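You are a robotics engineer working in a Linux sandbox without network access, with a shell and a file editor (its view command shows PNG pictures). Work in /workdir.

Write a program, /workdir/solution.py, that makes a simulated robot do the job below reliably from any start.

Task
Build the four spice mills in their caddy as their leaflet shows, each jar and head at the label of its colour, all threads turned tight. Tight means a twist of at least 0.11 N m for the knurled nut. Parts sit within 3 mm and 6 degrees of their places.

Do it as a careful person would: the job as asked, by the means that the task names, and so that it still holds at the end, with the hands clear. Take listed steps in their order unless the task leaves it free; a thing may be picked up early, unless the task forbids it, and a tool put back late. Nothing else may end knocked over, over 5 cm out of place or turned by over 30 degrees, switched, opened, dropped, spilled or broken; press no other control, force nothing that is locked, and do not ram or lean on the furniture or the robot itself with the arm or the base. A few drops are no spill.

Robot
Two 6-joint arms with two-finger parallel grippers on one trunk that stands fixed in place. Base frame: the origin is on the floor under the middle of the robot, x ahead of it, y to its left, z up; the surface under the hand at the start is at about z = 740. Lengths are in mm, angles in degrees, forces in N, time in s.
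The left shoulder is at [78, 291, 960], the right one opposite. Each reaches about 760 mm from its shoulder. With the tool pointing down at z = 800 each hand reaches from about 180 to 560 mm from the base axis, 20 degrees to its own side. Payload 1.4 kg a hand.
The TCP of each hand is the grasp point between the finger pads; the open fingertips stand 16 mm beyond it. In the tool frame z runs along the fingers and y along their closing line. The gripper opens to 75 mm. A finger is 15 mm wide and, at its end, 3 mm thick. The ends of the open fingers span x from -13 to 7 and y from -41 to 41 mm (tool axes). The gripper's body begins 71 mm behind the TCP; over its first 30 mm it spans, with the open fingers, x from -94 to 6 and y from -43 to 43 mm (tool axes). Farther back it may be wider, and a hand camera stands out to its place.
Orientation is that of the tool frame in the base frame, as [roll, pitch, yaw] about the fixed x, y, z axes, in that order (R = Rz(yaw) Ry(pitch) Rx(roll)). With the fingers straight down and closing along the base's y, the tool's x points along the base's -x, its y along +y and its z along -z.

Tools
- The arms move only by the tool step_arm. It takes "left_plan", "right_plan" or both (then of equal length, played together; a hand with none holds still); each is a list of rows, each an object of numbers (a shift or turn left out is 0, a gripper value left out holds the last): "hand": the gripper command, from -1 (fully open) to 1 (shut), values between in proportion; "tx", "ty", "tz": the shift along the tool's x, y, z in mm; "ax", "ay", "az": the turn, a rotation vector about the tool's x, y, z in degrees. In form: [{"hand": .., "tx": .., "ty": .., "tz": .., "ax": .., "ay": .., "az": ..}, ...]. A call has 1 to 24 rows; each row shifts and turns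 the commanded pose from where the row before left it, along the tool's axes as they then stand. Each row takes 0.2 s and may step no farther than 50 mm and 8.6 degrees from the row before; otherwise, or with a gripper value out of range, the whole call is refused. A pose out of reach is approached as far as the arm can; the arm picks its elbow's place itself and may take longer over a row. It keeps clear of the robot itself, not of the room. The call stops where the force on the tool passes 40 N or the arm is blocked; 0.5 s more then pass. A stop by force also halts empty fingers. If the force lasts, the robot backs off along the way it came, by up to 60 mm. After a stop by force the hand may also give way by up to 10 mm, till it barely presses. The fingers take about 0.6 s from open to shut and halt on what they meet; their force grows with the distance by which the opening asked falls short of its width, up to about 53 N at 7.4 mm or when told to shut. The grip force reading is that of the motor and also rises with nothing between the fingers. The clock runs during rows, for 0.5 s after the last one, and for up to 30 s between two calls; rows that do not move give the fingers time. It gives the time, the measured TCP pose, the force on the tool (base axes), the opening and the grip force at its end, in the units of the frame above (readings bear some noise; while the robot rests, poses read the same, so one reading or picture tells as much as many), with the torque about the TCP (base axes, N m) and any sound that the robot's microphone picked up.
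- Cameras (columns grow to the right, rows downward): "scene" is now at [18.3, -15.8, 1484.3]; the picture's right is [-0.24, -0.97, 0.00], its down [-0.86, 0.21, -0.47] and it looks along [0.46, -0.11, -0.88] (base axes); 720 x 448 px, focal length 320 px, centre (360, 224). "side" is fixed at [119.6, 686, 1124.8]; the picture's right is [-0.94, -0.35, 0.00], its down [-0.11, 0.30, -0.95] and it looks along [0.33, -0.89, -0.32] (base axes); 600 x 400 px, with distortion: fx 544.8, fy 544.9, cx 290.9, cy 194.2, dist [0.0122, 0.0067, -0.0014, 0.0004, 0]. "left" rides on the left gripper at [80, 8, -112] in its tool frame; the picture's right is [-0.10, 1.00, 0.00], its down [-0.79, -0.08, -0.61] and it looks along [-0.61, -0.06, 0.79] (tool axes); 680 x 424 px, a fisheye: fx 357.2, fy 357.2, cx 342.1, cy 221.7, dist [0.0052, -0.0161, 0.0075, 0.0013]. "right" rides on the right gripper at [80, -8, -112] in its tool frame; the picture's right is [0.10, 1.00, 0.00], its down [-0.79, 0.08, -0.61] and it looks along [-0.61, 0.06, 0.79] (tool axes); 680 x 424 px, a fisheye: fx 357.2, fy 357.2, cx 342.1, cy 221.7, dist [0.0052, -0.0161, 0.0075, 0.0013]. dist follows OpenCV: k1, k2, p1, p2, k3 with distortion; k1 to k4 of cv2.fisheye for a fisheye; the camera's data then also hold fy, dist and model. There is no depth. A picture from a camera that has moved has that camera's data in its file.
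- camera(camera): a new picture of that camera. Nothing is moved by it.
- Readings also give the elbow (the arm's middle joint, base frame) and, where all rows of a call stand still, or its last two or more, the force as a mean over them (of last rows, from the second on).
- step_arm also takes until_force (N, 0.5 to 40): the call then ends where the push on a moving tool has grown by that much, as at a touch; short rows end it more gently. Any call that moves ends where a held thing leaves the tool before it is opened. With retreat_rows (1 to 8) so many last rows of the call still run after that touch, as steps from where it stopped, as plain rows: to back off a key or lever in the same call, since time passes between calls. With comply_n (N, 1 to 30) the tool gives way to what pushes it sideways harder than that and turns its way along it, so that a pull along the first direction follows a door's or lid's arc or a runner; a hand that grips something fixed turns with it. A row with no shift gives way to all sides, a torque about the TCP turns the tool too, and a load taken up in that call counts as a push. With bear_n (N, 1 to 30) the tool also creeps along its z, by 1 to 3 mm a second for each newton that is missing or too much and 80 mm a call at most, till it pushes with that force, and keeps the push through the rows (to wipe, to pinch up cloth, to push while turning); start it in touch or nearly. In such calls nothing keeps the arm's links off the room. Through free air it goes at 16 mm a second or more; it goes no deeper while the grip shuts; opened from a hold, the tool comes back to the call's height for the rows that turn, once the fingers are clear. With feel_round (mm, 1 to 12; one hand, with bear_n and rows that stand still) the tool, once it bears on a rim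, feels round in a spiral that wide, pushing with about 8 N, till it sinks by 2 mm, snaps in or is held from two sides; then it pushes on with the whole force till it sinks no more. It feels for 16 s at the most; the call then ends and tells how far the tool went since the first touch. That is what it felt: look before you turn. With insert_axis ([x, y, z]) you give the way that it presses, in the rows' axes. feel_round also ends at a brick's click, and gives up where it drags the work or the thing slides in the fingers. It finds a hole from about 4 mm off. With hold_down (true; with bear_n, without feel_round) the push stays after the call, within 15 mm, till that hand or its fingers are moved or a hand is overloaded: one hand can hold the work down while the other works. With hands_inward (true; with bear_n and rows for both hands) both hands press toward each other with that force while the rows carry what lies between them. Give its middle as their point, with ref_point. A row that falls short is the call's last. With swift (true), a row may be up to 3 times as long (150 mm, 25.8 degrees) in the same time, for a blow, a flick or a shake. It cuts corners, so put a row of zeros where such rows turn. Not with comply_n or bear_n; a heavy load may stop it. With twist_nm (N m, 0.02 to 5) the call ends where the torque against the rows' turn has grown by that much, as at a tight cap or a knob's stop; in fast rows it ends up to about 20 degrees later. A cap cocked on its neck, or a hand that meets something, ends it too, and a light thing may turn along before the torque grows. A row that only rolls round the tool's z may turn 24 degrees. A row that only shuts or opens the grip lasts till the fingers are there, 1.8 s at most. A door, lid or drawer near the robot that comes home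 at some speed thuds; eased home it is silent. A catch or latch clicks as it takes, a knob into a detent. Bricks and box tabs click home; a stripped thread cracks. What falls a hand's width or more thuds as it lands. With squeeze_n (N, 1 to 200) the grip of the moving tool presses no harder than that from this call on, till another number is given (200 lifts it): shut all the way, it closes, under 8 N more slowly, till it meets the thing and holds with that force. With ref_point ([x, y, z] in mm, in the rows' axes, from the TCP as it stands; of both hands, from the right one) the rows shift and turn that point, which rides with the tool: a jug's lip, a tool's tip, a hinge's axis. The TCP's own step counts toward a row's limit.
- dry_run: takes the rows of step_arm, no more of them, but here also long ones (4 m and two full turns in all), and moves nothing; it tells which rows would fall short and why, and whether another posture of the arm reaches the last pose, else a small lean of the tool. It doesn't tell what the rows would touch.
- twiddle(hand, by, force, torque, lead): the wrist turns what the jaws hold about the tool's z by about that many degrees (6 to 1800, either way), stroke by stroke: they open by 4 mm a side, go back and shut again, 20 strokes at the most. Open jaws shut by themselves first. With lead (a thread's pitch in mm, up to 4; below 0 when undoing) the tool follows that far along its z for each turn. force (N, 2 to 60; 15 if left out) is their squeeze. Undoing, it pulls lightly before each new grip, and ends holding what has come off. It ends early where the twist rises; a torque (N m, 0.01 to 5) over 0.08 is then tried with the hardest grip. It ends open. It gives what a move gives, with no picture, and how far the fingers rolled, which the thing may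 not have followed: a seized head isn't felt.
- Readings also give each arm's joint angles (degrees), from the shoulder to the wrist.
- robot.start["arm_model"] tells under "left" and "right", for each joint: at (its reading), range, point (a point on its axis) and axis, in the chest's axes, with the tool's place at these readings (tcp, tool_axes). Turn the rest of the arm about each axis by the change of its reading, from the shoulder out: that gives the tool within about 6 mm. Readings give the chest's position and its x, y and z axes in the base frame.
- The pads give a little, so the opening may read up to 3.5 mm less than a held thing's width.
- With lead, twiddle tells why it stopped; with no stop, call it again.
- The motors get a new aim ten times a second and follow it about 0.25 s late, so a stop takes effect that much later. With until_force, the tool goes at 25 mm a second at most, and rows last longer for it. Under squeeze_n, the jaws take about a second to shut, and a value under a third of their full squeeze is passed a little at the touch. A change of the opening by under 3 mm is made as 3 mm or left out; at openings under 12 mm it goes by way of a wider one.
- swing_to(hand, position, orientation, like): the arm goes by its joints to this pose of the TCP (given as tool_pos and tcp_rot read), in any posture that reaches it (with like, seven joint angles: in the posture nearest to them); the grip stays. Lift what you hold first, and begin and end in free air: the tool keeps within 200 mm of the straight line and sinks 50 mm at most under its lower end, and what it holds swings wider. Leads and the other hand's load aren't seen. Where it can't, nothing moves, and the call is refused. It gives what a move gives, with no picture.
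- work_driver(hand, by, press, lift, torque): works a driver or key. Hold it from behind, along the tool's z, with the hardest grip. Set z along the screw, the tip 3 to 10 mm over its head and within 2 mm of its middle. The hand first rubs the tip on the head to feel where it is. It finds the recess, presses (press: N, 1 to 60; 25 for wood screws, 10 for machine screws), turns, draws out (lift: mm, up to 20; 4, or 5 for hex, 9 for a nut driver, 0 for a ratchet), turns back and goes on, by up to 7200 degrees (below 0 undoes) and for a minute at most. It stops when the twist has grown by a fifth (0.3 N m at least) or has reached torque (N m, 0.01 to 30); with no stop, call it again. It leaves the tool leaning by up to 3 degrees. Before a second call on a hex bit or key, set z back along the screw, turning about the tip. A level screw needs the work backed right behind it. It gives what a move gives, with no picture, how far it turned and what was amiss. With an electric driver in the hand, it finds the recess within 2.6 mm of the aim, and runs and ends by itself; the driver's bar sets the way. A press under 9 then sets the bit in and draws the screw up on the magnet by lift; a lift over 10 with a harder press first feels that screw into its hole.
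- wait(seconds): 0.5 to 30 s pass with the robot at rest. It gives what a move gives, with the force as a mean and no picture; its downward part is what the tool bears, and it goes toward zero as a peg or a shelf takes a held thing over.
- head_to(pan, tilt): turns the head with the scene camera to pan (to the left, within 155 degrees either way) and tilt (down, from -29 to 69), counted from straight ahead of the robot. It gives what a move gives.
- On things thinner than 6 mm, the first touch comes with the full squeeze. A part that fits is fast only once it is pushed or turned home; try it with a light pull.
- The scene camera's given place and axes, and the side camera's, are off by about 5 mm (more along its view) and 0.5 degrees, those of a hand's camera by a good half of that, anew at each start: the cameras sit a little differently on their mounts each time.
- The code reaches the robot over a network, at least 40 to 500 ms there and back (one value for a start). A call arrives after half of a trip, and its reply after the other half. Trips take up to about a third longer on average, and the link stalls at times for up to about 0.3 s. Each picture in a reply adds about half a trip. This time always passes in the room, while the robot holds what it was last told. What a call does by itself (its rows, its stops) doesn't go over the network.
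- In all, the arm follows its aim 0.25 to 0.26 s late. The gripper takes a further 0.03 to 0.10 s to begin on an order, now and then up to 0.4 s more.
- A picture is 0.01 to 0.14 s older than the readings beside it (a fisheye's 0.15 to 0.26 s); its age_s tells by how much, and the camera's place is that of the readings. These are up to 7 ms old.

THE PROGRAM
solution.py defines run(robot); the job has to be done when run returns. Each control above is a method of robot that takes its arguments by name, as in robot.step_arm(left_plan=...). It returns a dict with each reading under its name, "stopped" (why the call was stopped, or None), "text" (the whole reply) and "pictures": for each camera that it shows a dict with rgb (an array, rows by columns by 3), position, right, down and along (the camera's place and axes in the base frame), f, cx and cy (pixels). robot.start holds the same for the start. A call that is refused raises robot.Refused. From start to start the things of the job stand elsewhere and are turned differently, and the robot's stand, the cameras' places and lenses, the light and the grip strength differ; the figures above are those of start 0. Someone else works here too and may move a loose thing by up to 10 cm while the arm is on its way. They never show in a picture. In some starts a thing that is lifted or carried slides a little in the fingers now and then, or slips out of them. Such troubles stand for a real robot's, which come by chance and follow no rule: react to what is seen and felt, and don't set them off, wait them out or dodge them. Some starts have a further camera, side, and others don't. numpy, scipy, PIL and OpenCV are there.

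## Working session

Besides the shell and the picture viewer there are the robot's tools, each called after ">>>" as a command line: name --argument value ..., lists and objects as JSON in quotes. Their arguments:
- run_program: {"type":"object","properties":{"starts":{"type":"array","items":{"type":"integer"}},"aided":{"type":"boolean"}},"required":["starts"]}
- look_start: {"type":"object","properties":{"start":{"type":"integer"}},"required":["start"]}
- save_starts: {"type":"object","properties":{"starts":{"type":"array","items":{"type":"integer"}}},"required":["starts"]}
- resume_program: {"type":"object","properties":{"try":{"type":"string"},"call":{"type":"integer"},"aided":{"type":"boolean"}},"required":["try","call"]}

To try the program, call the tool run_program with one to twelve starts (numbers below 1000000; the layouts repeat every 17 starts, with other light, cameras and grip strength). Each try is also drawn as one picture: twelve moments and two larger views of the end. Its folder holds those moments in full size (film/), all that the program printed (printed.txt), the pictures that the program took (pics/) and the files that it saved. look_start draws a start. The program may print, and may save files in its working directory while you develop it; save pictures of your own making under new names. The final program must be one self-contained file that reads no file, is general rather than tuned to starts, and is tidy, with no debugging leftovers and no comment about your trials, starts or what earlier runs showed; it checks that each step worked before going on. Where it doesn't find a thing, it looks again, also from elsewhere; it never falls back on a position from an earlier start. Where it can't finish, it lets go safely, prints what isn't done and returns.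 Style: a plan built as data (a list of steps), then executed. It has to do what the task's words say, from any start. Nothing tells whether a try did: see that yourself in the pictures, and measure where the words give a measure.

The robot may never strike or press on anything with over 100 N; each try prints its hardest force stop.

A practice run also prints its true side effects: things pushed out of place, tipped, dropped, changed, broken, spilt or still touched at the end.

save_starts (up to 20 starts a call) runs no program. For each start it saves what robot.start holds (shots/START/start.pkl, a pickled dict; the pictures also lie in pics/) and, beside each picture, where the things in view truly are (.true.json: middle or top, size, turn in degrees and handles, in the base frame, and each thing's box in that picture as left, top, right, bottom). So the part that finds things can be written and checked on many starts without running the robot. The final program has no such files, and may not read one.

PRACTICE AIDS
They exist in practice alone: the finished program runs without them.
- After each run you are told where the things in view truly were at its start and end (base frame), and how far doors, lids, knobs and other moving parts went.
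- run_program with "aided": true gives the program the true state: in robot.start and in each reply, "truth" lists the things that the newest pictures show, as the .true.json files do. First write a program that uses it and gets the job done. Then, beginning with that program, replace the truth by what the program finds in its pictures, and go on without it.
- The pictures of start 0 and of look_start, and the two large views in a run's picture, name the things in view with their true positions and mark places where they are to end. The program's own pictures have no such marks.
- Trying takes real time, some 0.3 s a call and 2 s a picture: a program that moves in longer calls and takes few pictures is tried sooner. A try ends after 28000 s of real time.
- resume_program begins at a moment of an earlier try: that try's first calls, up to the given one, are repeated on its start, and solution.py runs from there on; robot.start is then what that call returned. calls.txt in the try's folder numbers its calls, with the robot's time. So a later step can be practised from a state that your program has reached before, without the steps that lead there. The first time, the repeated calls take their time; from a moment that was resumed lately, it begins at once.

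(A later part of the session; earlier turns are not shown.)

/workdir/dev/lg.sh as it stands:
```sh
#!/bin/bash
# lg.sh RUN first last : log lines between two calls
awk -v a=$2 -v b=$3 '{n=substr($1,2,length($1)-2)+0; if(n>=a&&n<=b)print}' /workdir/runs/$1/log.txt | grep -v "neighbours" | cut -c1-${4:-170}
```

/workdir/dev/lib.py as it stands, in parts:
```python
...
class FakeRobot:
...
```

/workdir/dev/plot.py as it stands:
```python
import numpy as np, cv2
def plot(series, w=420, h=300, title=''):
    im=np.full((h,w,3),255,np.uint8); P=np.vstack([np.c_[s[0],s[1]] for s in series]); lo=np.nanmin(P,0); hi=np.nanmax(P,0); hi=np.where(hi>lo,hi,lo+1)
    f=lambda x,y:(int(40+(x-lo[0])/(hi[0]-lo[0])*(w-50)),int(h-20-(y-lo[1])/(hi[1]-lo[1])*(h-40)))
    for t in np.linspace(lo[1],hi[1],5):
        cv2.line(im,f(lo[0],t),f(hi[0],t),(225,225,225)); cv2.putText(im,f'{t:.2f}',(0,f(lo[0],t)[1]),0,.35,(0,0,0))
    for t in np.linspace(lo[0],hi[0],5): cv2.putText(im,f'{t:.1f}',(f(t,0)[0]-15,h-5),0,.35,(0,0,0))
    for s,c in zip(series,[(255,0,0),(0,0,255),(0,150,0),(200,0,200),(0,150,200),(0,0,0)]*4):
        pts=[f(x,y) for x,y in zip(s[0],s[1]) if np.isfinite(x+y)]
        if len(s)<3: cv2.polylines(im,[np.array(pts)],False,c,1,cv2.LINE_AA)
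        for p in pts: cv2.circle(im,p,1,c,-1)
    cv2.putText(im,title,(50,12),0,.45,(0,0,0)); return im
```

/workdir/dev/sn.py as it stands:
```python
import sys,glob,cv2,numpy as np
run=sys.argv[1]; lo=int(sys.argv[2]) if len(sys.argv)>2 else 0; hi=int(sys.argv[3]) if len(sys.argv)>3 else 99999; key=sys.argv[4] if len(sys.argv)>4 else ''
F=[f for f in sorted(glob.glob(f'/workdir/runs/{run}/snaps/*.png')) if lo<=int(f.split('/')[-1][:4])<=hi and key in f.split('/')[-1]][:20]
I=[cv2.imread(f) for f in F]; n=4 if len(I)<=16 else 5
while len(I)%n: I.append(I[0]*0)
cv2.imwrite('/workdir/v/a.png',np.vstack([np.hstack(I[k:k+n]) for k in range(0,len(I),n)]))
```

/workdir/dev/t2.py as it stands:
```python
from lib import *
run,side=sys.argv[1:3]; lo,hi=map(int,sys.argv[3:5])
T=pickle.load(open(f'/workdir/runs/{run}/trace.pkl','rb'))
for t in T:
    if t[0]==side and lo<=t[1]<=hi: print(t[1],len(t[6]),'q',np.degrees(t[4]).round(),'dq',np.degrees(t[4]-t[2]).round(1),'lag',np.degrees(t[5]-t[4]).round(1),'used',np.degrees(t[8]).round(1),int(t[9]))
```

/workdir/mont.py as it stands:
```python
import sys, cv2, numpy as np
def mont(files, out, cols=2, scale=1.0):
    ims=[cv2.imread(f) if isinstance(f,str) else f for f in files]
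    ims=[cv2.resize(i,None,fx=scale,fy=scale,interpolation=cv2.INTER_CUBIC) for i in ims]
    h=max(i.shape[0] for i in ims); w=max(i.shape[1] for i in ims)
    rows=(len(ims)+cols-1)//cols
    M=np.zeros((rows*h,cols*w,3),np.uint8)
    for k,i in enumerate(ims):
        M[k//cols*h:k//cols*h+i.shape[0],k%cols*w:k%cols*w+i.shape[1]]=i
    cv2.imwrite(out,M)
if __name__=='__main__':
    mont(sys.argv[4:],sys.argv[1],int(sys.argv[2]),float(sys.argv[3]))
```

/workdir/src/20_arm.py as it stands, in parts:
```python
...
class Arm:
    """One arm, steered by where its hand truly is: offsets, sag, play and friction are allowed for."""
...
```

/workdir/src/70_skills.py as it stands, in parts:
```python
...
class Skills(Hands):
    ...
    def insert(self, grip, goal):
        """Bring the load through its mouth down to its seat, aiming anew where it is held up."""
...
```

View /workdir/v/a.png

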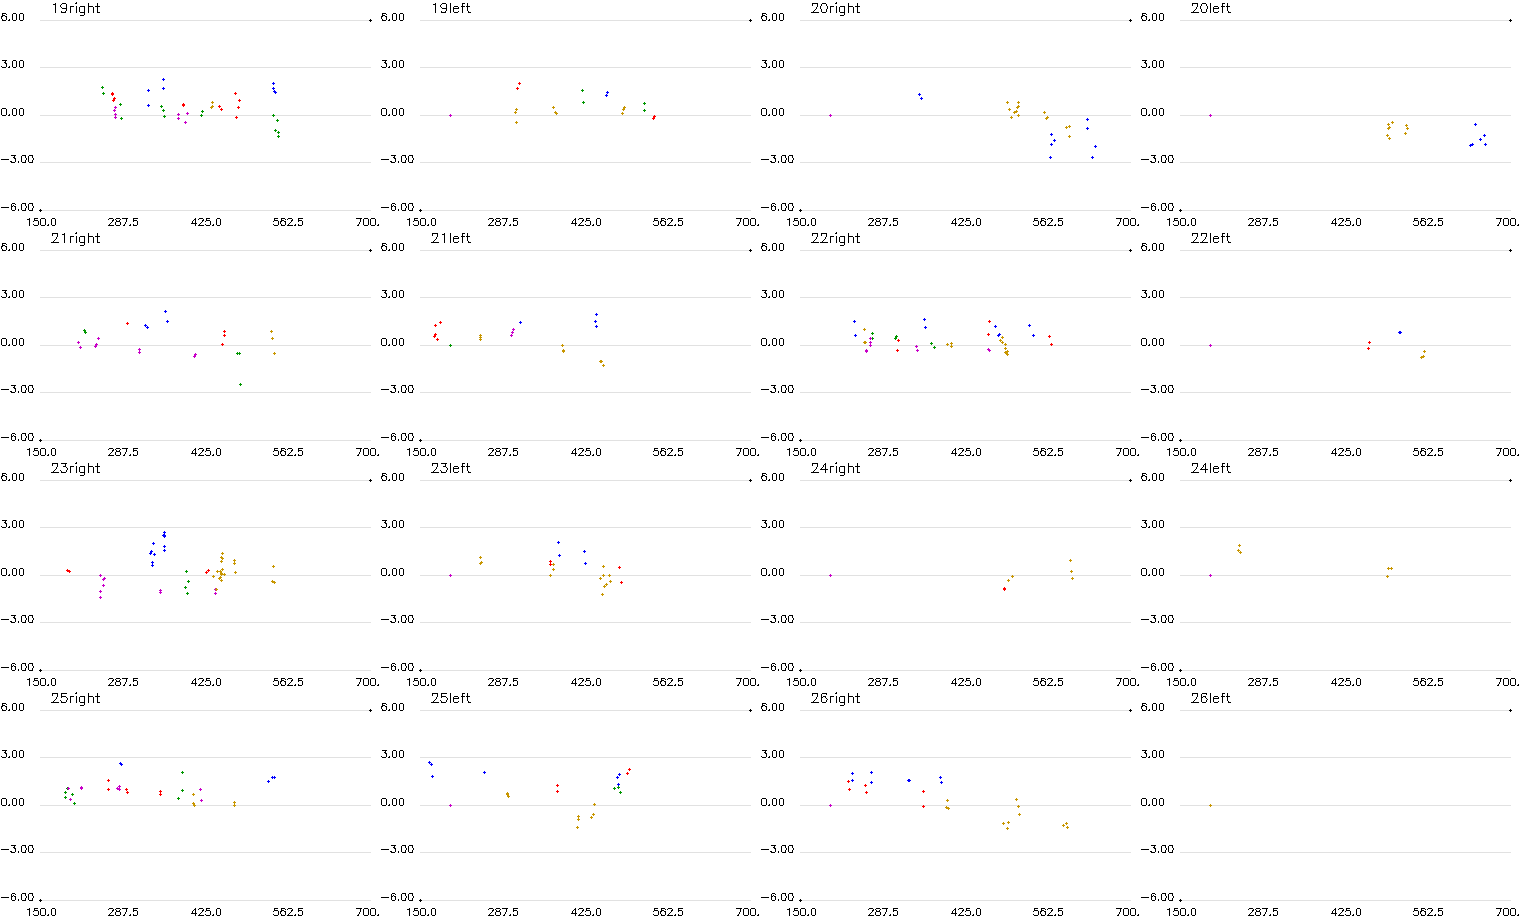

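```bash
cd /workdir && dev/lg.sh 022_start19 862 930 160; echo; dev/lg.sh 022_start21 800 866 160; python3 -c "
import sys; sys.path.insert(0,'dev')
from lib import *
a=Arm(FakeRobot(2),'right'); print(np.degrees(a.chain.limits).T)"
```

```text
[864] stroke 0.03 30 twists [0.18, 0.2, 0.28, 0.28] held [-0.41 -0.    1.85] [-1.88  0.31  0.06] F[ 3.4  1.  -0.1] Mz0.06 w20.7 g27.0  F[ 6.   1.5 -0.9] Mz0.28 
[867] spot green head [-0.07 -0.24  0.  ] 0.0 1.46
[867] seating nut [-0.1   0.02  0.02] height 0.04 slant 0.2 score 1.39
[868] STEP 25 ('mount', 'nut', 3) robot time 1998.0 real 2341
[868] CARRY nut [364.5   -2.25 740.  ] to red right lean 15 [(45, 45.0, 1.5), (105, 45.0, 1.2)] 165 
[870] spot nut [ 0.11  0.16 -0.  ] -0.0 1.47
[872] spot nut [ 0.46  0.79 -0.  ] 0.0 1.29
[875] take miss [-0.21 -0.91  0.28 -0.86  0.01  0.63] F[ 2.6  2.1 -0.7] Mz0.04 w37.7 g0.1 
[876] shut F[0.7 1.5 0. ] Mz0.01 w21.1 g15.6 
[877] lifted [-1.04  0.   20.39] F[ 0.1 -0.4 -2.3] Mz-0.01 w21.1 g15.8 
[879] load nut [-0.72  0.17 -0.02] [ 0.01 -1.21  0.  ] 1.16 21.1
[879] spot red head [ 3.77 -3.59  0.  ] 3.0 1.79
[879] TROUBLE a pose lies out of the right arm's reach
[881] load nut [-0.32  0.15  0.22] [-0.03 -0.42 -0.  ] 1.59 21.1
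[883] load nut [-0.18  0.07  0.21] [-0.02 -0.32 -0.  ] 1.33 21.1
[884] lower 4.5 (0, 0) [-1.14 -1.19  3.18] F[-0.4  0.2  0.9] Mz0.0 w21.1 g15.9 
[885] lower 3 (0, 0) [-0.06  0.2   3.25] F[1.  1.5 2. ] Mz-0.02 w21.1 g16.1 
[886] lower -1 (0, 0) [-1.17 -0.75 -0.52] F[-1.3 -0.7  3.8] Mz-0.02 w21.1 g16.0 
[888] CARRY nut [360.   0. 740.] to blue left lean 15 [(-45, 45.0, 1.5), (22, 45.0, 1.8)] 135 
[892] spot nut [-2.27 -1.77 -0.  ] -0.0 1.34
[894] spot nut [ 0.43 -1.19  0.  ] 0.0 1.26
[895] take miss [ 0.19 -1.13  0.26 -0.23  0.25  0.24] F[-0.4  0.4  0.9] Mz0.03 w37.7 g0.0 
[896] shut F[-1.3 -0.4  3.4] Mz0.01 w21.1 g15.8 
[897] lifted [ 1.4   0.   19.78] F[-0.4 -0.1 -1.4] Mz-0.04 w21.1 g15.5 
[899] load nut [-0.31  0.16  0.1 ] [ 0.   -1.49  0.  ] 1.32 21.1
[899] spot blue head [ 1.11 -1.05 -0.  ] 7.5 1.7
[899] TROUBLE a pose lies out of the left arm's reach
[901] load nut [-0.55  0.09  0.03] [ 0.   -1.49 -0.  ] 1.56 21.1
[903] load nut [-0.14  0.13  0.17] [ 0.01 -0.94 -0.  ] 1.6 21.1
[905] load nut [-0.03  0.14  0.07] [ 0.05 -0.11  0.  ] 1.59 21.1
[906] lower 4.5 (0, 0) [ 0.92 -0.44  6.  ] F[-0.6 -0.5 -0.9] Mz0.0 w21.1 g15.1 
[907] lower 3 (0, 0) [-1.31  1.9   4.84] F[-1.2  2.4  0.4] Mz-0.03 w21.1 g15.5 
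[908] lower 2 (0, 0) [ 1.49 -1.41  3.34] F[-3.5  4.4  1. ] Mz-0.02 w21.1 g15.7 
[909] lower -1 (0, 0) [ 0.93 -1.22 -0.17] F[-3.2  4.3 -0.4] Mz0.0 w21.1 g15.4 
[912] CARRY nut [ 360. -100.  740.] to red right lean 10 [(38, 65.0, 1.4), (68, 45.0, 1.5)] 135 
[916] spot nut [1.22 0.38 0.  ] 0.0 1.42
[918] spot nut [-0.23  0.22 -0.  ] 0.0 1.3
[920] spot nut [-0.4   0.31  0.  ] 0.0 1.3
[921] take miss [ 0.31  0.29  0.44 -0.11  0.05  0.67] F[0.4 0.1 1.5] Mz0.0 w39.1 g0.0 
[922] shut F[ 0.7 -0.4  4.5] Mz0.06 w21.1 g14.9 
[924] lifted [-0.19  0.   19.55] F[ 0.7  0.4 -2.1] Mz-0.02 w21.1 g14.6 
[926] load nut [-0.52  0.1   0.09] [-0.   -0.93  0.  ] 1.15 21.1
[926] spot red head [ 4.26 -0.97 -0.  ] 0.0 1.8
[926] TROUBLE a pose lies out of the right arm's reach
[928] load nut [-0.34  0.26  0.28] [ 0.01 -0.78 -0.  ] 1.74 21.1
[930] load nut [-0.16  0.07  0.24] [-0.01 -0.25  0.  ] 1.59 21.1

[801] spot black head [ 0.3  -0.04 -0.  ] 0.0 1.13
[801] seating nut [-0.11 -0.03 -0.14] height -0.23 slant 0.2 score 1.3
[802] STEP 23 ('mount', 'nut', 2) robot time 1735.3 real 1893
[802] CARRY nut [ 541.5  -286.25  740.  ] to green right lean 35 [(82, 85.0, 6.8), (105, 45.0, 2.7)] 180 
[802] TIGHT WAY -1.3 least 20.9 at 58 of 59
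[804] spot nut [ 1.   -1.72 -0.  ] 0.0 1.38
[806] spot nut [ 0.95  0.31 -0.  ] 0.0 1.31
[808] spot nut [-0.37 -1.57 -0.  ] -0.0 0.71
[811] take miss [ 1.36 -0.08  3.46  0.94 -0.01 -0.73] F[ 3.5 -1.  -1.8] Mz0.01 w38.0 g0.2 
[812] shut F[ 5.  -1.2  0.7] Mz-0.04 w20.9 g16.1 
[814] lifted [ 4.33  0.   17.61] F[ 1.5 -1.2 -2.1] Mz-0.04 w20.9 g16.0 
[816] load nut [-0.55  0.03 -0.1 ] [-0.01  0.87  0.  ] 0.88 20.9
[816] spot green head [ 0.29  0.02 -0.  ] 27.0 1.53
[819] load nut [-0.11  0.16  0.1 ] [ 0.01  0.78 -0.  ] 0.99 20.9
[819] spot green head [ 0.32 -1.81 -0.  ] 0.0 1.47
[821] load nut [0.01 0.08 0.12] [-0.01  0.19 -0.  ] 0.93 20.9
[821] spot green head [-0.3  -0.34 -0.  ] -0.0 1.32
[822] lower 10.3 (0, 0) [0.16 0.84 9.43] F[-0.6  1.1  0.7] Mz-0.02 w20.9 g15.8 
[823] lower 8.8 (0, 0) [-0.03 -0.2   8.64] F[ 0.6 -0.3  0.1] Mz0.01 w20.9 g15.7 
[824] lower 3.3 (0, 0) [ 0.18 -0.52  5.24] F[-2.2  0.1  2.9] Mz-0.02 w20.8 g16.1 
[825] lower 1.3 (0, 0) [ 0.53 -0.5   5.13] F[-1.2  1.   2.7] Mz-0.04 w20.8 g15.8 
[826] load nut [-0.32  0.01  0.07] [ 0.01 -0.12  0.  ] 0.97 20.8
[826] spot green head [-0.66  1.48 -0.  ] 1.5 1.19
[826] nut offset [ 1.1  -1.7   5.26]
[827] lower 3.3 (0, 0) [ 1.1  -0.77  4.83] F[-0.4 -0.7  1.7] Mz0.02 w20.9 g16.3 
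[828] lower 1.3 (0, 0) [ 0.95 -0.54  4.64] F[-3.1 -0.2  1.9] Mz-0.02 w20.9 g15.3 
[829] load nut [-0.03  0.05  0.14] [-0.    1.48 -0.  ] 1.08 20.9
[829] spot green head [-0.37  1.23 -0.  ] -0.0 1.21
[829] nut offset [ 1.24 -1.67  4.54]
[830] lower 3.3 (1.5, 0) [ 1.62 -2.18  4.92] F[ 0.1 -1.7  1.3] Mz0.06 w20.9 g16.2 
[831] lower 1.3 (1.5, 0) [ 1.06 -0.64  5.21] F[-1.4 -1.2  2.5] Mz0.04 w20.9 g15.4 
[832] load nut [0.09 0.03 0.16] [-0.02  1.76  0.  ] 1.07 20.9
[832] spot green head [-0.99  2.79  0.  ] 0.0 1.13
[832] nut offset [ 1.63 -1.96  5.03]
[833] lower 3.3 (-1.5, 0) [1.09 0.08 5.4 ] F[-0.8  0.   2.3] Mz0.05 w20.9 g15.8 
[834] lower 1.3 (-1.5, 0) [1.47 0.53 5.21] F[ 1.2 -1.2  5.2] Mz0.01 w20.9 g15.9 
[835] load nut [0.07 0.06 0.05] [-0.01  2.03  0.  ] 0.87 20.9
[835] spot green head [ 0.01  1.34 -0.  ] 0.0 1.06
[835] nut offset [ 1.79 -2.29  5.13]
[836] lower 3.3 (0, 1.5) [ 3.3  -1.22  4.91] F[0.1 0.2 2.8] Mz-0.03 w20.9 g15.6 
[837] lower 1.3 (0, 1.5) [ 3.15 -0.19  4.95] F[ 0.5 -1.1  3.7] Mz-0.06 w20.9 g15.9 
[838] load nut [0.09 0.01 0.02] [-0.02  2.34 -0.  ] 0.86 20.9
[838] spot green head [-0.22  2.02 -0.  ] -0.0 0.95
[838] nut offset [ 1.93 -2.65  4.87]
[839] lower 3.3 (0, -1.5) [ 0.67 -2.35  4.65] F[-0.6 -0.7  3.1] Mz-0.02 w20.9 g15.7 
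[840] lower 1.3 (0, -1.5) [ 1.39 -2.5   4.67] F[-1.8 -2.1  4.1] Mz-0.01 w20.9 g16.2 
[841] load nut [-2.63  0.05  6.66] [ 0.01 11.91  0.  ] 1.85 20.9
[841] spot green head [ 1.95  1.05 -0.  ] 1.5 0.45
[841] TROUBLE the green head is not where it was
[845] load nut [-0.35  0.08 -0.09] [ 0.02 -0.06  0.  ] 1.38 20.9
[847] load nut [-11.66  -0.04   3.6 ] [-0.02 -3.19  0.  ] 0.89 21.0
[850] load nut [ 9.04  0.   -9.81] [-0.03 -0.05 -0.  ] 0.84 21.0
[855] lower 4.5 (0, 0) [28.36 52.23 97.89] F[ 3.7  6.5 11.6] Mz-0.03 w20.9 g17.0 
[860] lower 3 (0, 0) [24.95 51.64 94.  ] F[ 2.8  6.3 11.6] Mz0.02 w20.9 g16.4 
[864] STOP time: 1907.2
[865] TROUBLE the right arm was stopped: stopped in row 16 (right hand): the held thing left the tool; the commanded pose is now the measured one
[[-148.  -88.    2.  -88.    2. -118.]
 [ 173.  118.  175.   88.  178.  118.]]
```

```bash
cd /workdir && dev/lg.sh 022_start23 800 870 160; echo; dev/lg.sh 022_start19 1128 1182 160; tail -30 runs/022_start23/printed.txt | cut -c1-300
```

```text
[801] STEP 21 ('mount', 'nut', 1) robot time 1601.0 real 1588
[801] CARRY nut [ 441.5 -397.5  740. ] to black right lean 5 [(-15, 45.0, 1.4), (90, 45.0, 0.5)] 180 
[803] spot nut [ 1.1  -1.97 -0.  ] 0.0 1.28
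[805] spot nut [0.33 1.06 0.  ] 0.0 1.4
[808] take miss [-3.72  0.97 -1.88 -0.45  0.36  0.8 ] F[-0.4  0.1  0.9] Mz0.06 w37.8 g0.0 
[808] TROUBLE the fingers do not get down to the nut
[810] CARRY nut [ 442.93 -398.41  740.  ] to black right lean 5 [(15, 45.0, 1.5), (90, 45.0, 0.5)] 180 
[812] spot nut [-0.43 -0.24 -0.  ] -0.0 1.46
[814] spot nut [-0.09 -0.17 -0.  ] 0.0 1.3
[814] take miss [ 0.53 -0.03 -0.88 -0.01 -0.44  0.39] F[0.7 0.3 0.9] Mz0.01 w36.8 g0.0 
[815] shut F[-1.7 -0.2  3.8] Mz-0.03 w21.0 g15.7 
[816] lifted [-1.56  0.   18.4 ] F[ 0.4  0.7 -1.2] Mz-0.03 w21.0 g15.3 
[818] load nut [-0.08  0.14  0.31] [-0.   -1.33 -0.  ] 1.51 21.0
[818] spot black head [ 1.05 -0.44 -0.  ] 4.5 1.48
[821] load nut [-0.26  0.02  0.3 ] [ 0.   -0.79  0.  ] 1.43 21.0
[821] spot black head [ 0.88  1.08 -0.  ] -0.0 1.84
[823] load nut [-0.3  -0.04  0.17] [-0.   -0.59 -0.  ] 1.4 21.0
[823] spot black head [-0.83 -1.07 -0.  ] 0.0 1.79
[824] lower 10.3 (0, 0) [ 3.5  -0.73  7.21] F[-4.7 -3.3 -0.3] Mz0.02 w21.0 g15.2 
[825] lower 8.8 (0, 0) [ 0.88 -3.4   7.85] F[4.4 2.5 1.4] Mz-0.02 w21.0 g15.7 
[826] lower 7.8 (0, 0) [ 1.   -3.53  7.87] F[5.2 2.1 2. ] Mz-0.04 w21.0 g15.1 
[827] lower 3.3 (0, 0) [ 0.69 -3.55  7.25] F[3.3 1.5 2.6] Mz0.05 w21.0 g15.6 
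[828] lower 1.3 (0, 0) [ 0.5  -3.37  7.02] F[2.9 1.6 3.2] Mz0.01 w21.0 g15.2 
[829] load nut [-0.38  0.07  0.18] [-0.   -1.96  0.  ] 1.25 21.0
[829] spot black head [ 0.36  0.02 -0.  ] 0.0 1.48
[829] nut offset [ 0.09 -3.01  6.85]
[830] lower 3.3 (0, 0) [ 1.42 -4.79  6.78] F[3.6 1.7 2.6] Mz0.0 w21.0 g14.8 
[831] lower 1.3 (0, 0) [ 1.39 -4.7   5.95] F[-2.4 -1.3  3.4] Mz0.02 w21.0 g14.4 
[832] load nut [-0.29  0.07 -0.03] [-0.03 -2.73  0.  ] 1.36 21.0
[832] spot black head [-0.09  0.38 -0.  ] 0.0 1.44
[832] nut offset [ 1.4  -4.79  5.98]
[833] lower 3.3 (1.5, 0) [ 1.81 -7.2   6.2 ] F[ 0.8 -0.4  2.2] Mz0.02 w21.0 g15.0 
[834] lower 1.3 (1.5, 0) [ 1.93 -9.09  5.17] F[-1.9 -1.4  2.9] Mz0.03 w21.0 g15.1 
[835] load nut [-3.84 -0.07  0.11] [ -0.   -17.96   0.  ] 1.84 21.0
[835] spot black head [ 0.03  0.35 -0.  ] -0.0 1.44
[835] nut offset [ 1.95 -4.12  4.84]
[836] lower 3.3 (-1.5, 0) [5.37 1.52 6.  ] F[-4.9 -5.1 -0.6] Mz0.02 w21.0 g15.0 
[837] lower 1.3 (-1.5, 0) [13.74  8.25  0.41] F[-0.5 -1.3  1.8] Mz0.02 w21.0 g14.6 
[838] load nut [ 0.23  0.08 -0.2 ] [-0.02 -0.28  0.  ] 1.31 21.0
[838] spot black head [ 0.44  1.04 -0.  ] 28.5 1.17
[838] nut offset [13.2   5.55  0.66]
[839] lower 3.3 (0, 1.5) [20.23 11.34 -0.96] F[1.1 0.7 3. ] Mz0.02 w21.0 g14.8 
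[840] lower 1.3 (0, 1.5) [20.54 12.29  0.  ] F[ 2.6  1.  -0.4] Mz0.0 w21.0 g14.9 
[841] load nut [-0.88 -0.22 -0.44] [-0.03  0.72  0.  ] 1.1 21.0
[841] spot black head [ 0.42  1.23 -0.  ] 18.0 1.09
[841] nut offset [18.8  12.04  0.19]
[842] lower 3.3 (0, -1.5) [14.06 11.26 -0.63] F[1.8 0.5 2.3] Mz-0.01 w21.0 g15.3 
[843] lower 1.3 (0, -1.5) [16.79 14.11  1.55] F[-1.6 -0.3 -1.9] Mz-0.03 w21.0 g14.7 
[844] load nut [ 0.31 -0.03 -0.07] [-0.02  0.87 -0.  ] 1.26 21.0
[844] spot black head [ 0.01 -0.59 -0.  ] 10.5 1.09
[844] nut offset [18.31 14.43  1.7 ]
[845] lower 3.3 (3, 0) [16.49 12.99  1.82] F[ 1.5  1.5 -0.3] Mz0.05 w21.0 g15.0 
[846] lower 1.3 (3, 0) [16.17 10.41  1.25] F[-1.4  0.3 -1.3] Mz-0.01 w21.0 g14.4 
[847] load nut [ 0.18  0.03 -0.1 ] [-0.04  0.43  0.  ] 1.13 21.0
[847] spot black head [-0.91 -0.48 -0.  ] 0.0 1.01
[847] nut offset [17.04 13.74  1.39]
[848] lower 3.3 (-3, 0) [19.06 14.15  4.32] F[ 1.4  1.5 -0.5] Mz0.04 w21.0 g15.0 
[849] lower 1.3 (-3, 0) [21.03 14.41  5.6 ] F[-2.8 -2.8 -1.9] Mz0.01 w21.0 g14.7 
[850] load nut [ 0.13 -0.03 -0.13] [-0.03  0.18  0.  ] 1.13 21.0
[850] spot black head [ 0.47 -0.63 -0.  ] 0.0 1.18
[850] nut offset [20.57 11.96  5.77]
[850] TROUBLE a pose lies out of the right arm's reach
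[853] spot black head [-0.43 -3.55 -0.  ] 0.0 1.71
[853] seating nut [-0.    0.01  0.68] height 0.68 slant 0.0 score 0.14
[855] spot black head [-1.8   3.77 -0.  ] 0.0 1.85
[855] seating nut [0.04 0.01 3.94] height 3.94 slant 0.4 score 0.26
[858] spot black head [ 1.4  -4.56  0.  ] 0.0 1.87
[858] seating nut [-0.01  0.01  2.47] height 2.47 slant 0.0 score 0.27
[858] examined nut []

[1128] spot nut [ 0.1  -3.02 -0.  ] 0.0 1.56
[1130] spot nut [-0.06  0.47 -0.  ] 0.0 1.39
[1132] spot nut [-0.82 -2.53 -0.  ] 0.0 0.97
[1134] take miss [-0.22 -0.04 -1.19  1.15 -0.42  0.42] F[-5.7  1.3  0.6] Mz0.05 w36.4 g0.1 
[1135] shut F[-2.7  0.6  1.7] Mz0.02 w0.0 g31.7 
[1135] TROUBLE the fingers did not get hold of the nut
[1138] CARRY nut [ 608.22 -352.33  740.  ] to red right lean 35 [(0, 150.0, 4.1), (105, 45.0, 3.0)] 158 
[1140] spot nut [ 0.07  5.25 -0.  ] -0.0 0.6
[1142] spot nut [ 2.17  3.69 -0.  ] 0.0 1.61
[1144] spot nut [-0.    0.22  0.  ] 0.0 1.14
[1146] take miss [ 0.44 -0.65  1.11 -0.39 -0.1   0.48] F[-0.3  0.2  0.9] Mz-0.01 w38.1 g0.0 
[1147] shut F[-2.1  0.1  2.9] Mz-0.03 w21.1 g15.2 
[1149] lifted [ 5.32  0.   18.17] F[-1.   0.6 -1.7] Mz-0.06 w21.1 g14.7 
[1151] load nut [0.31 0.11 0.09] [ 0.04 -0.72 -0.  ] 0.86 21.1
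[1151] spot red head [-7.73  3.91  0.  ] 0.0 1.66
[1154] load nut [0.01 0.17 0.03] [ 0.01 -0.76  0.  ] 0.97 21.1
[1154] spot red head [-0.55  2.03 -0.  ] 0.0 1.42
[1156] load nut [ 0.11  0.06 -0.05] [0.02 0.21 0.  ] 0.89 21.1
[1156] spot red head [-0.09 -0.52 -0.  ] -0.0 1.45
[1157] lower 10.3 (0, 0) [-0.02  0.18 12.  ] F[2.4 1.  0.2] Mz-0.02 w21.1 g15.3 
[1158] lower 3.3 (0, 0) [0.21 0.83 7.25] F[3.4 0.8 1.4] Mz0.08 w21.1 g15.0 
[1159] lower 1.3 (0, 0) [0.38 1.25 6.85] F[4.  1.4 2.5] Mz0.06 w21.1 g14.5 
[1160] load nut [ 0.02 -0.02 -0.11] [-0.01  1.17  0.  ] 0.95 21.1
[1160] spot red head [ 0.65 -1.57 -0.  ] 1.5 1.42
[1160] nut offset [-0.23  2.75  6.93]
[1161] lower 3.3 (0, 0) [-0.08  3.03  6.25] F[3.7 1.4 2.3] Mz0.04 w21.1 g15.3 
[1162] lower 1.3 (0, 0) [0.17 3.62 5.41] F[2.6 1.1 1.8] Mz-0.01 w21.1 g15.5 
[1163] load nut [-3.96 -0.07  9.44] [-0.01 21.19 -0.  ] 1.61 21.1
[1163] spot red head [-0.95  4.97 -0.  ] 28.5 0.81
[1163] nut offset [-0.83  6.96 -0.24]
[1164] lower 3.3 (1.5, 0) [  1.62 -11.27   4.42] F[ 4.1 -0.1 -3. ] Mz-0.04 w20.7 g14.0 
[1165] lower 1.3 (1.5, 0) [ 0.06 -0.48  1.7 ] F[-2.   0.2  1.1] Mz0.02 w20.7 g14.7 
[1166] load nut [-2.9   0.04 -0.35] [-0.02 -0.4   0.  ] 1.17 20.7
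[1166] spot red head [-2.39  0.46 -0.  ] 25.5 0.47
[1166] TROUBLE the red head is not where it was
[1171] load nut [1.29 0.13 0.31] [0.02 0.12 0.  ] 1.08 20.7
[1171] TROUBLE a pose lies out of the right arm's reach
[1173] TIGHT WAY -25.4 least -1.8 at 72 of 89
[1173] TROUBLE the right arm has no free way
[1175] load nut [-0.35 -0.01 -0.07] [ 0.08 -0.32  0.  ] 0.87 21.1
[1178] load nut [20.21  0.06 11.16] [-0.01 22.15 -0.  ] 0.7 21.4
[1179] STOP time: 2787.3
[1180] TROUBLE the right arm was stopped: stopped in row 24 (right hand): the held thing left the tool; the commanded pose is now the measured one
[1182] TIGHT WAY -4.7 least 19.3 at 6 of 88
mount: the fingers do not get down to the red jar
mount: the left arm was stopped: stopped in row 9 (left hand): the held thing left the tool; the commanded pose is now the measured one
mount: the black jar is not where it was
mount: the fingers do not get down to the black jar
mount: the fingers do not get down to the black jar
mount: the fingers do not get down to the black jar
mount: the fingers do not get down to the black jar
mount: the fingers do not get down to the ring
mount: the fingers do not get down to the ring
mount: the fingers do not get down to the ring
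mount: the fingers do not get down to the ring
mount: the cone is not where it was
mount: the fingers do not get down to the nut
mount: a pose lies out of the right arm's reach
mount: the nut cannot be found
mount: the nut cannot be found
mount: the nut cannot be found
mount: the nut cannot be found
mount: the nut cannot be found
Not done: 4
```

```bash
cd /workdir/dev && python3 t2.py 022_start23 right 816 851 | cut -c1-175; sed -n '835,842p' ../runs/022_start23/calls.txt | cut -c1-250
```

```text
816 8 q [-11.  40.  90.  42.  90. -28.] dq [ 0.  -4.7 -3.5  8.2 -0.1 -0. ] lag [ 1.  -3.6  0.3  0.6 -1.1 -0.4] used [ 1.1 -3.1 -0.4  1.1 -1.1 -0.2] 1
817 16 q [ 29.  43.  57.  75.  88. -63.] dq [ 39.8   3.  -33.4  32.8  -2.2 -34.9] lag [ 1.5  0.4 -1.   1.4 -0.9 -0.3] used [ 1.   0.4 -0.2  0.8 -1.1 -0.3] 0
819 3 q [ 29.  43.  55.  76.  90. -62.] dq [ 0.3  0.9 -1.6  1.3  1.7  0.4] lag [ 1.6  0.6 -1.3  1.5  0.9  1.3] used [ 1.   0.4 -0.2  0.8  1.   1.2] 1
820 5 q [ 29.  43.  61.  71.  89. -62.] dq [ 0.1 -0.1  5.8 -5.5 -0.4  0.3] lag [ 1.5 -3.3  1.3 -0.9 -1.1  1.1] used [ 1.  -3.   2.1 -1.3 -1.1  1.3] 1
822 4 q [ 30.  44.  60.  70.  91. -62.] dq [ 0.4  0.9 -0.5 -0.8  1.2  0.3] lag [ 1.4  0.3 -0.4 -1.   0.7  1. ] used [ 1.   0.5 -0.6 -1.1  0.9  1.2] 0
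824 6 q [ 30.  45.  60.  70.  91. -60.] dq [-0.   0.9 -0.5 -0.2  0.   2.2] lag [ 1.3 -0.1  0.  -0.8  0.7  1.2] used [ 1.   0.5 -0.4 -1.   0.7  1.2] 0
825 6 q [ 30.  44.  62.  70.  91. -63.] dq [ 0.  -1.   1.5 -0.1  0.  -2.8] lag [ 1.4 -3.1  1.6 -0.6  0.6 -0. ] used [ 1.  -3.1  1.8 -0.8  0.7 -0.3] 0
826 5 q [ 30.  44.  62.  69.  91. -63.] dq [ 0.  -0.2  0.4 -0.2  0.1 -0.8] lag [ 1.5 -2.8  1.2 -0.4  0.5 -0.4] used [ 1.  -3.1  1.6 -0.6  0.6 -0.3] 0
827 7 q [ 30.  44.  63.  69.  91. -62.] dq [ 0.  -0.3  0.7 -0.7  0.1  1.1] lag [ 1.5 -2.5  2.2 -1.7  0.5  1.3] used [ 1.  -2.8  1.8 -1.1  0.5  1.2] 0
828 8 q [ 30.  43.  63.  68.  91. -62.] dq [ 0.  -0.2  0.4 -0.4  0.1  0.5] lag [ 1.5 -2.3  2.8 -2.2  0.4  0.8] used [ 1.  -2.5  1.8 -1.1  0.5  1.3] 0
830 6 q [ 30.  43.  64.  67.  93. -62.] dq [ 0.5 -0.4  0.9 -0.9  1.9  0. ] lag [ 1.6 -1.9  1.9 -1.4  0.8  0.7] used [ 1.  -2.3  1.8 -1.1  0.9  0.8] 0
831 9 q [ 30.  43.  64.  67.  93. -62.] dq [ 0.2  0.2  0.2 -0.2  0.4  0.1] lag [ 1.5  1.2  1.7 -1.3  0.4  0.7] used [ 1.   0.5  1.9 -1.1  0.8  0.7] 0
833 8 q [ 31.  43.  64.  67.  96. -61.] dq [ 0.9  0.1  0.2 -0.1  2.6  0.4] lag [ 1.7  0.9  1.6 -1.3  0.3  1.1] used [ 1.   0.5  1.7 -1.1  0.9  1.2] 0
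834 10 q [ 32.  43.  65.  67.  97. -61.] dq [ 0.2  0.1  0.3 -0.2  0.8  0.1] lag [ 1.8  1.1  1.2 -1.4 -0.5  1. ] used [ 1.   0.5  1.6 -1.1  0.3  1.1] 0
836 6 q [ 37.  57.  43.  83. 110. -55.] dq [  5.2  14.  -21.1  16.4  13.3   6.1] lag [ 1.5  0.6 -0.6  3.3  1.   1.4] used [ 1.   0.5 -0.6  1.2  0.9  1.2] 0
837 9 q [ 37.  60.  40.  83. 109. -54.] dq [-0.   2.3 -3.4 -0.3 -0.6  0.6] lag [ 1.5  2.2 -3.1  7.  -1.4  1.4] used [ 1.5  0.5 -0.6  1.2 -1.1  1.2] 0
839 16 q [ 37.  61.  38.  83. 109. -54.] dq [ 0.2  1.3 -2.5 -0.2 -0.   0.5] lag [ 1.4  2.6 -4.8  9.8 -2.3  1.5] used [ 1.5  0.5 -0.6  1.2 -1.1  1.2] 0
840 22 q [ 37.  61.  37.  83. 109. -55.] dq [ 0.  -0.1 -0.2  0.1 -0.3 -1.1] lag [ 1.3  0.7 -4.6  6.7 -1.7  0.3] used [ 1.4  0.5 -4.8  1.2 -1.1 -0.3] 0
842 20 q [ 37.  61.  38.  83. 109. -54.] dq [ 0.1 -0.2  0.7  0.1 -0.2  0.5] lag [ 1.3  3.  -5.3  8.9 -1.5  1.4] used [ 1.3  0.5 -0.6  1.2 -1.7  1.2] 0
843 18 q [ 37.  60.  38.  83. 108. -56.] dq [-0.1 -0.3 -0.3 -0.3 -0.6 -2.1] lag [ 1.3  0.9 -5.   6.  -0.9 -0.1] used [ 1.3  0.5 -5.3  1.2 -1.5 -0.3] 0
845 21 q [ 37.  60.  38.  83. 108. -55.] dq [ 0.1 -0.1  0.   0.  -0.4  1.4] lag [ 1.3  0.8 -5.   6.1 -0.9  1.6] used [ 1.3  0.5 -5.   1.2 -1.1  1.2] 0
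846 20 q [ 37.  60.  38.  83. 109. -55.] dq [-0.   0.1  0.1  0.2  0.9  0.5] lag [ 1.3  0.9 -5.1  5.8  0.7  1.2] used [ 1.3  0.5 -5.   1.2  0.9  1.2] 0
848 22 q [ 37.  60.  38.  83. 110. -54.] dq [ 0.1 -0.1 -0.1  0.1  1.4  0.3] lag [ 1.2  1.  -4.9  6.6  0.8  1.2] used [ 1.3  0.5 -5.1  1.2  0.9  1.2] 0
849 22 q [ 37.  61.  37.  83. 110. -54.] dq [-0.   0.1 -0.5 -0.1  0.3  0.4] lag [ 1.2  1.3 -4.4  6.7  0.7  1.1] used [ 1.2  0.5 -4.9  1.2  0.9  1.2] 0
835 1669.8 s camera
836 1672.0 s step_arm
837 1674.3 s step_arm
838 1674.4 s camera
839 1678.4 s step_arm
840 1683.5 s step_arm
841 1683.6 s camera
842 1688.4 s step_arm
```

```bash
cd /workdir && python3 dev/sn.py 022_start19 1140 1175 ''; cp v/a.png v/b.png; python3 dev/sn.py 022_start21 804 841 ''
```

```text
(no output)
```

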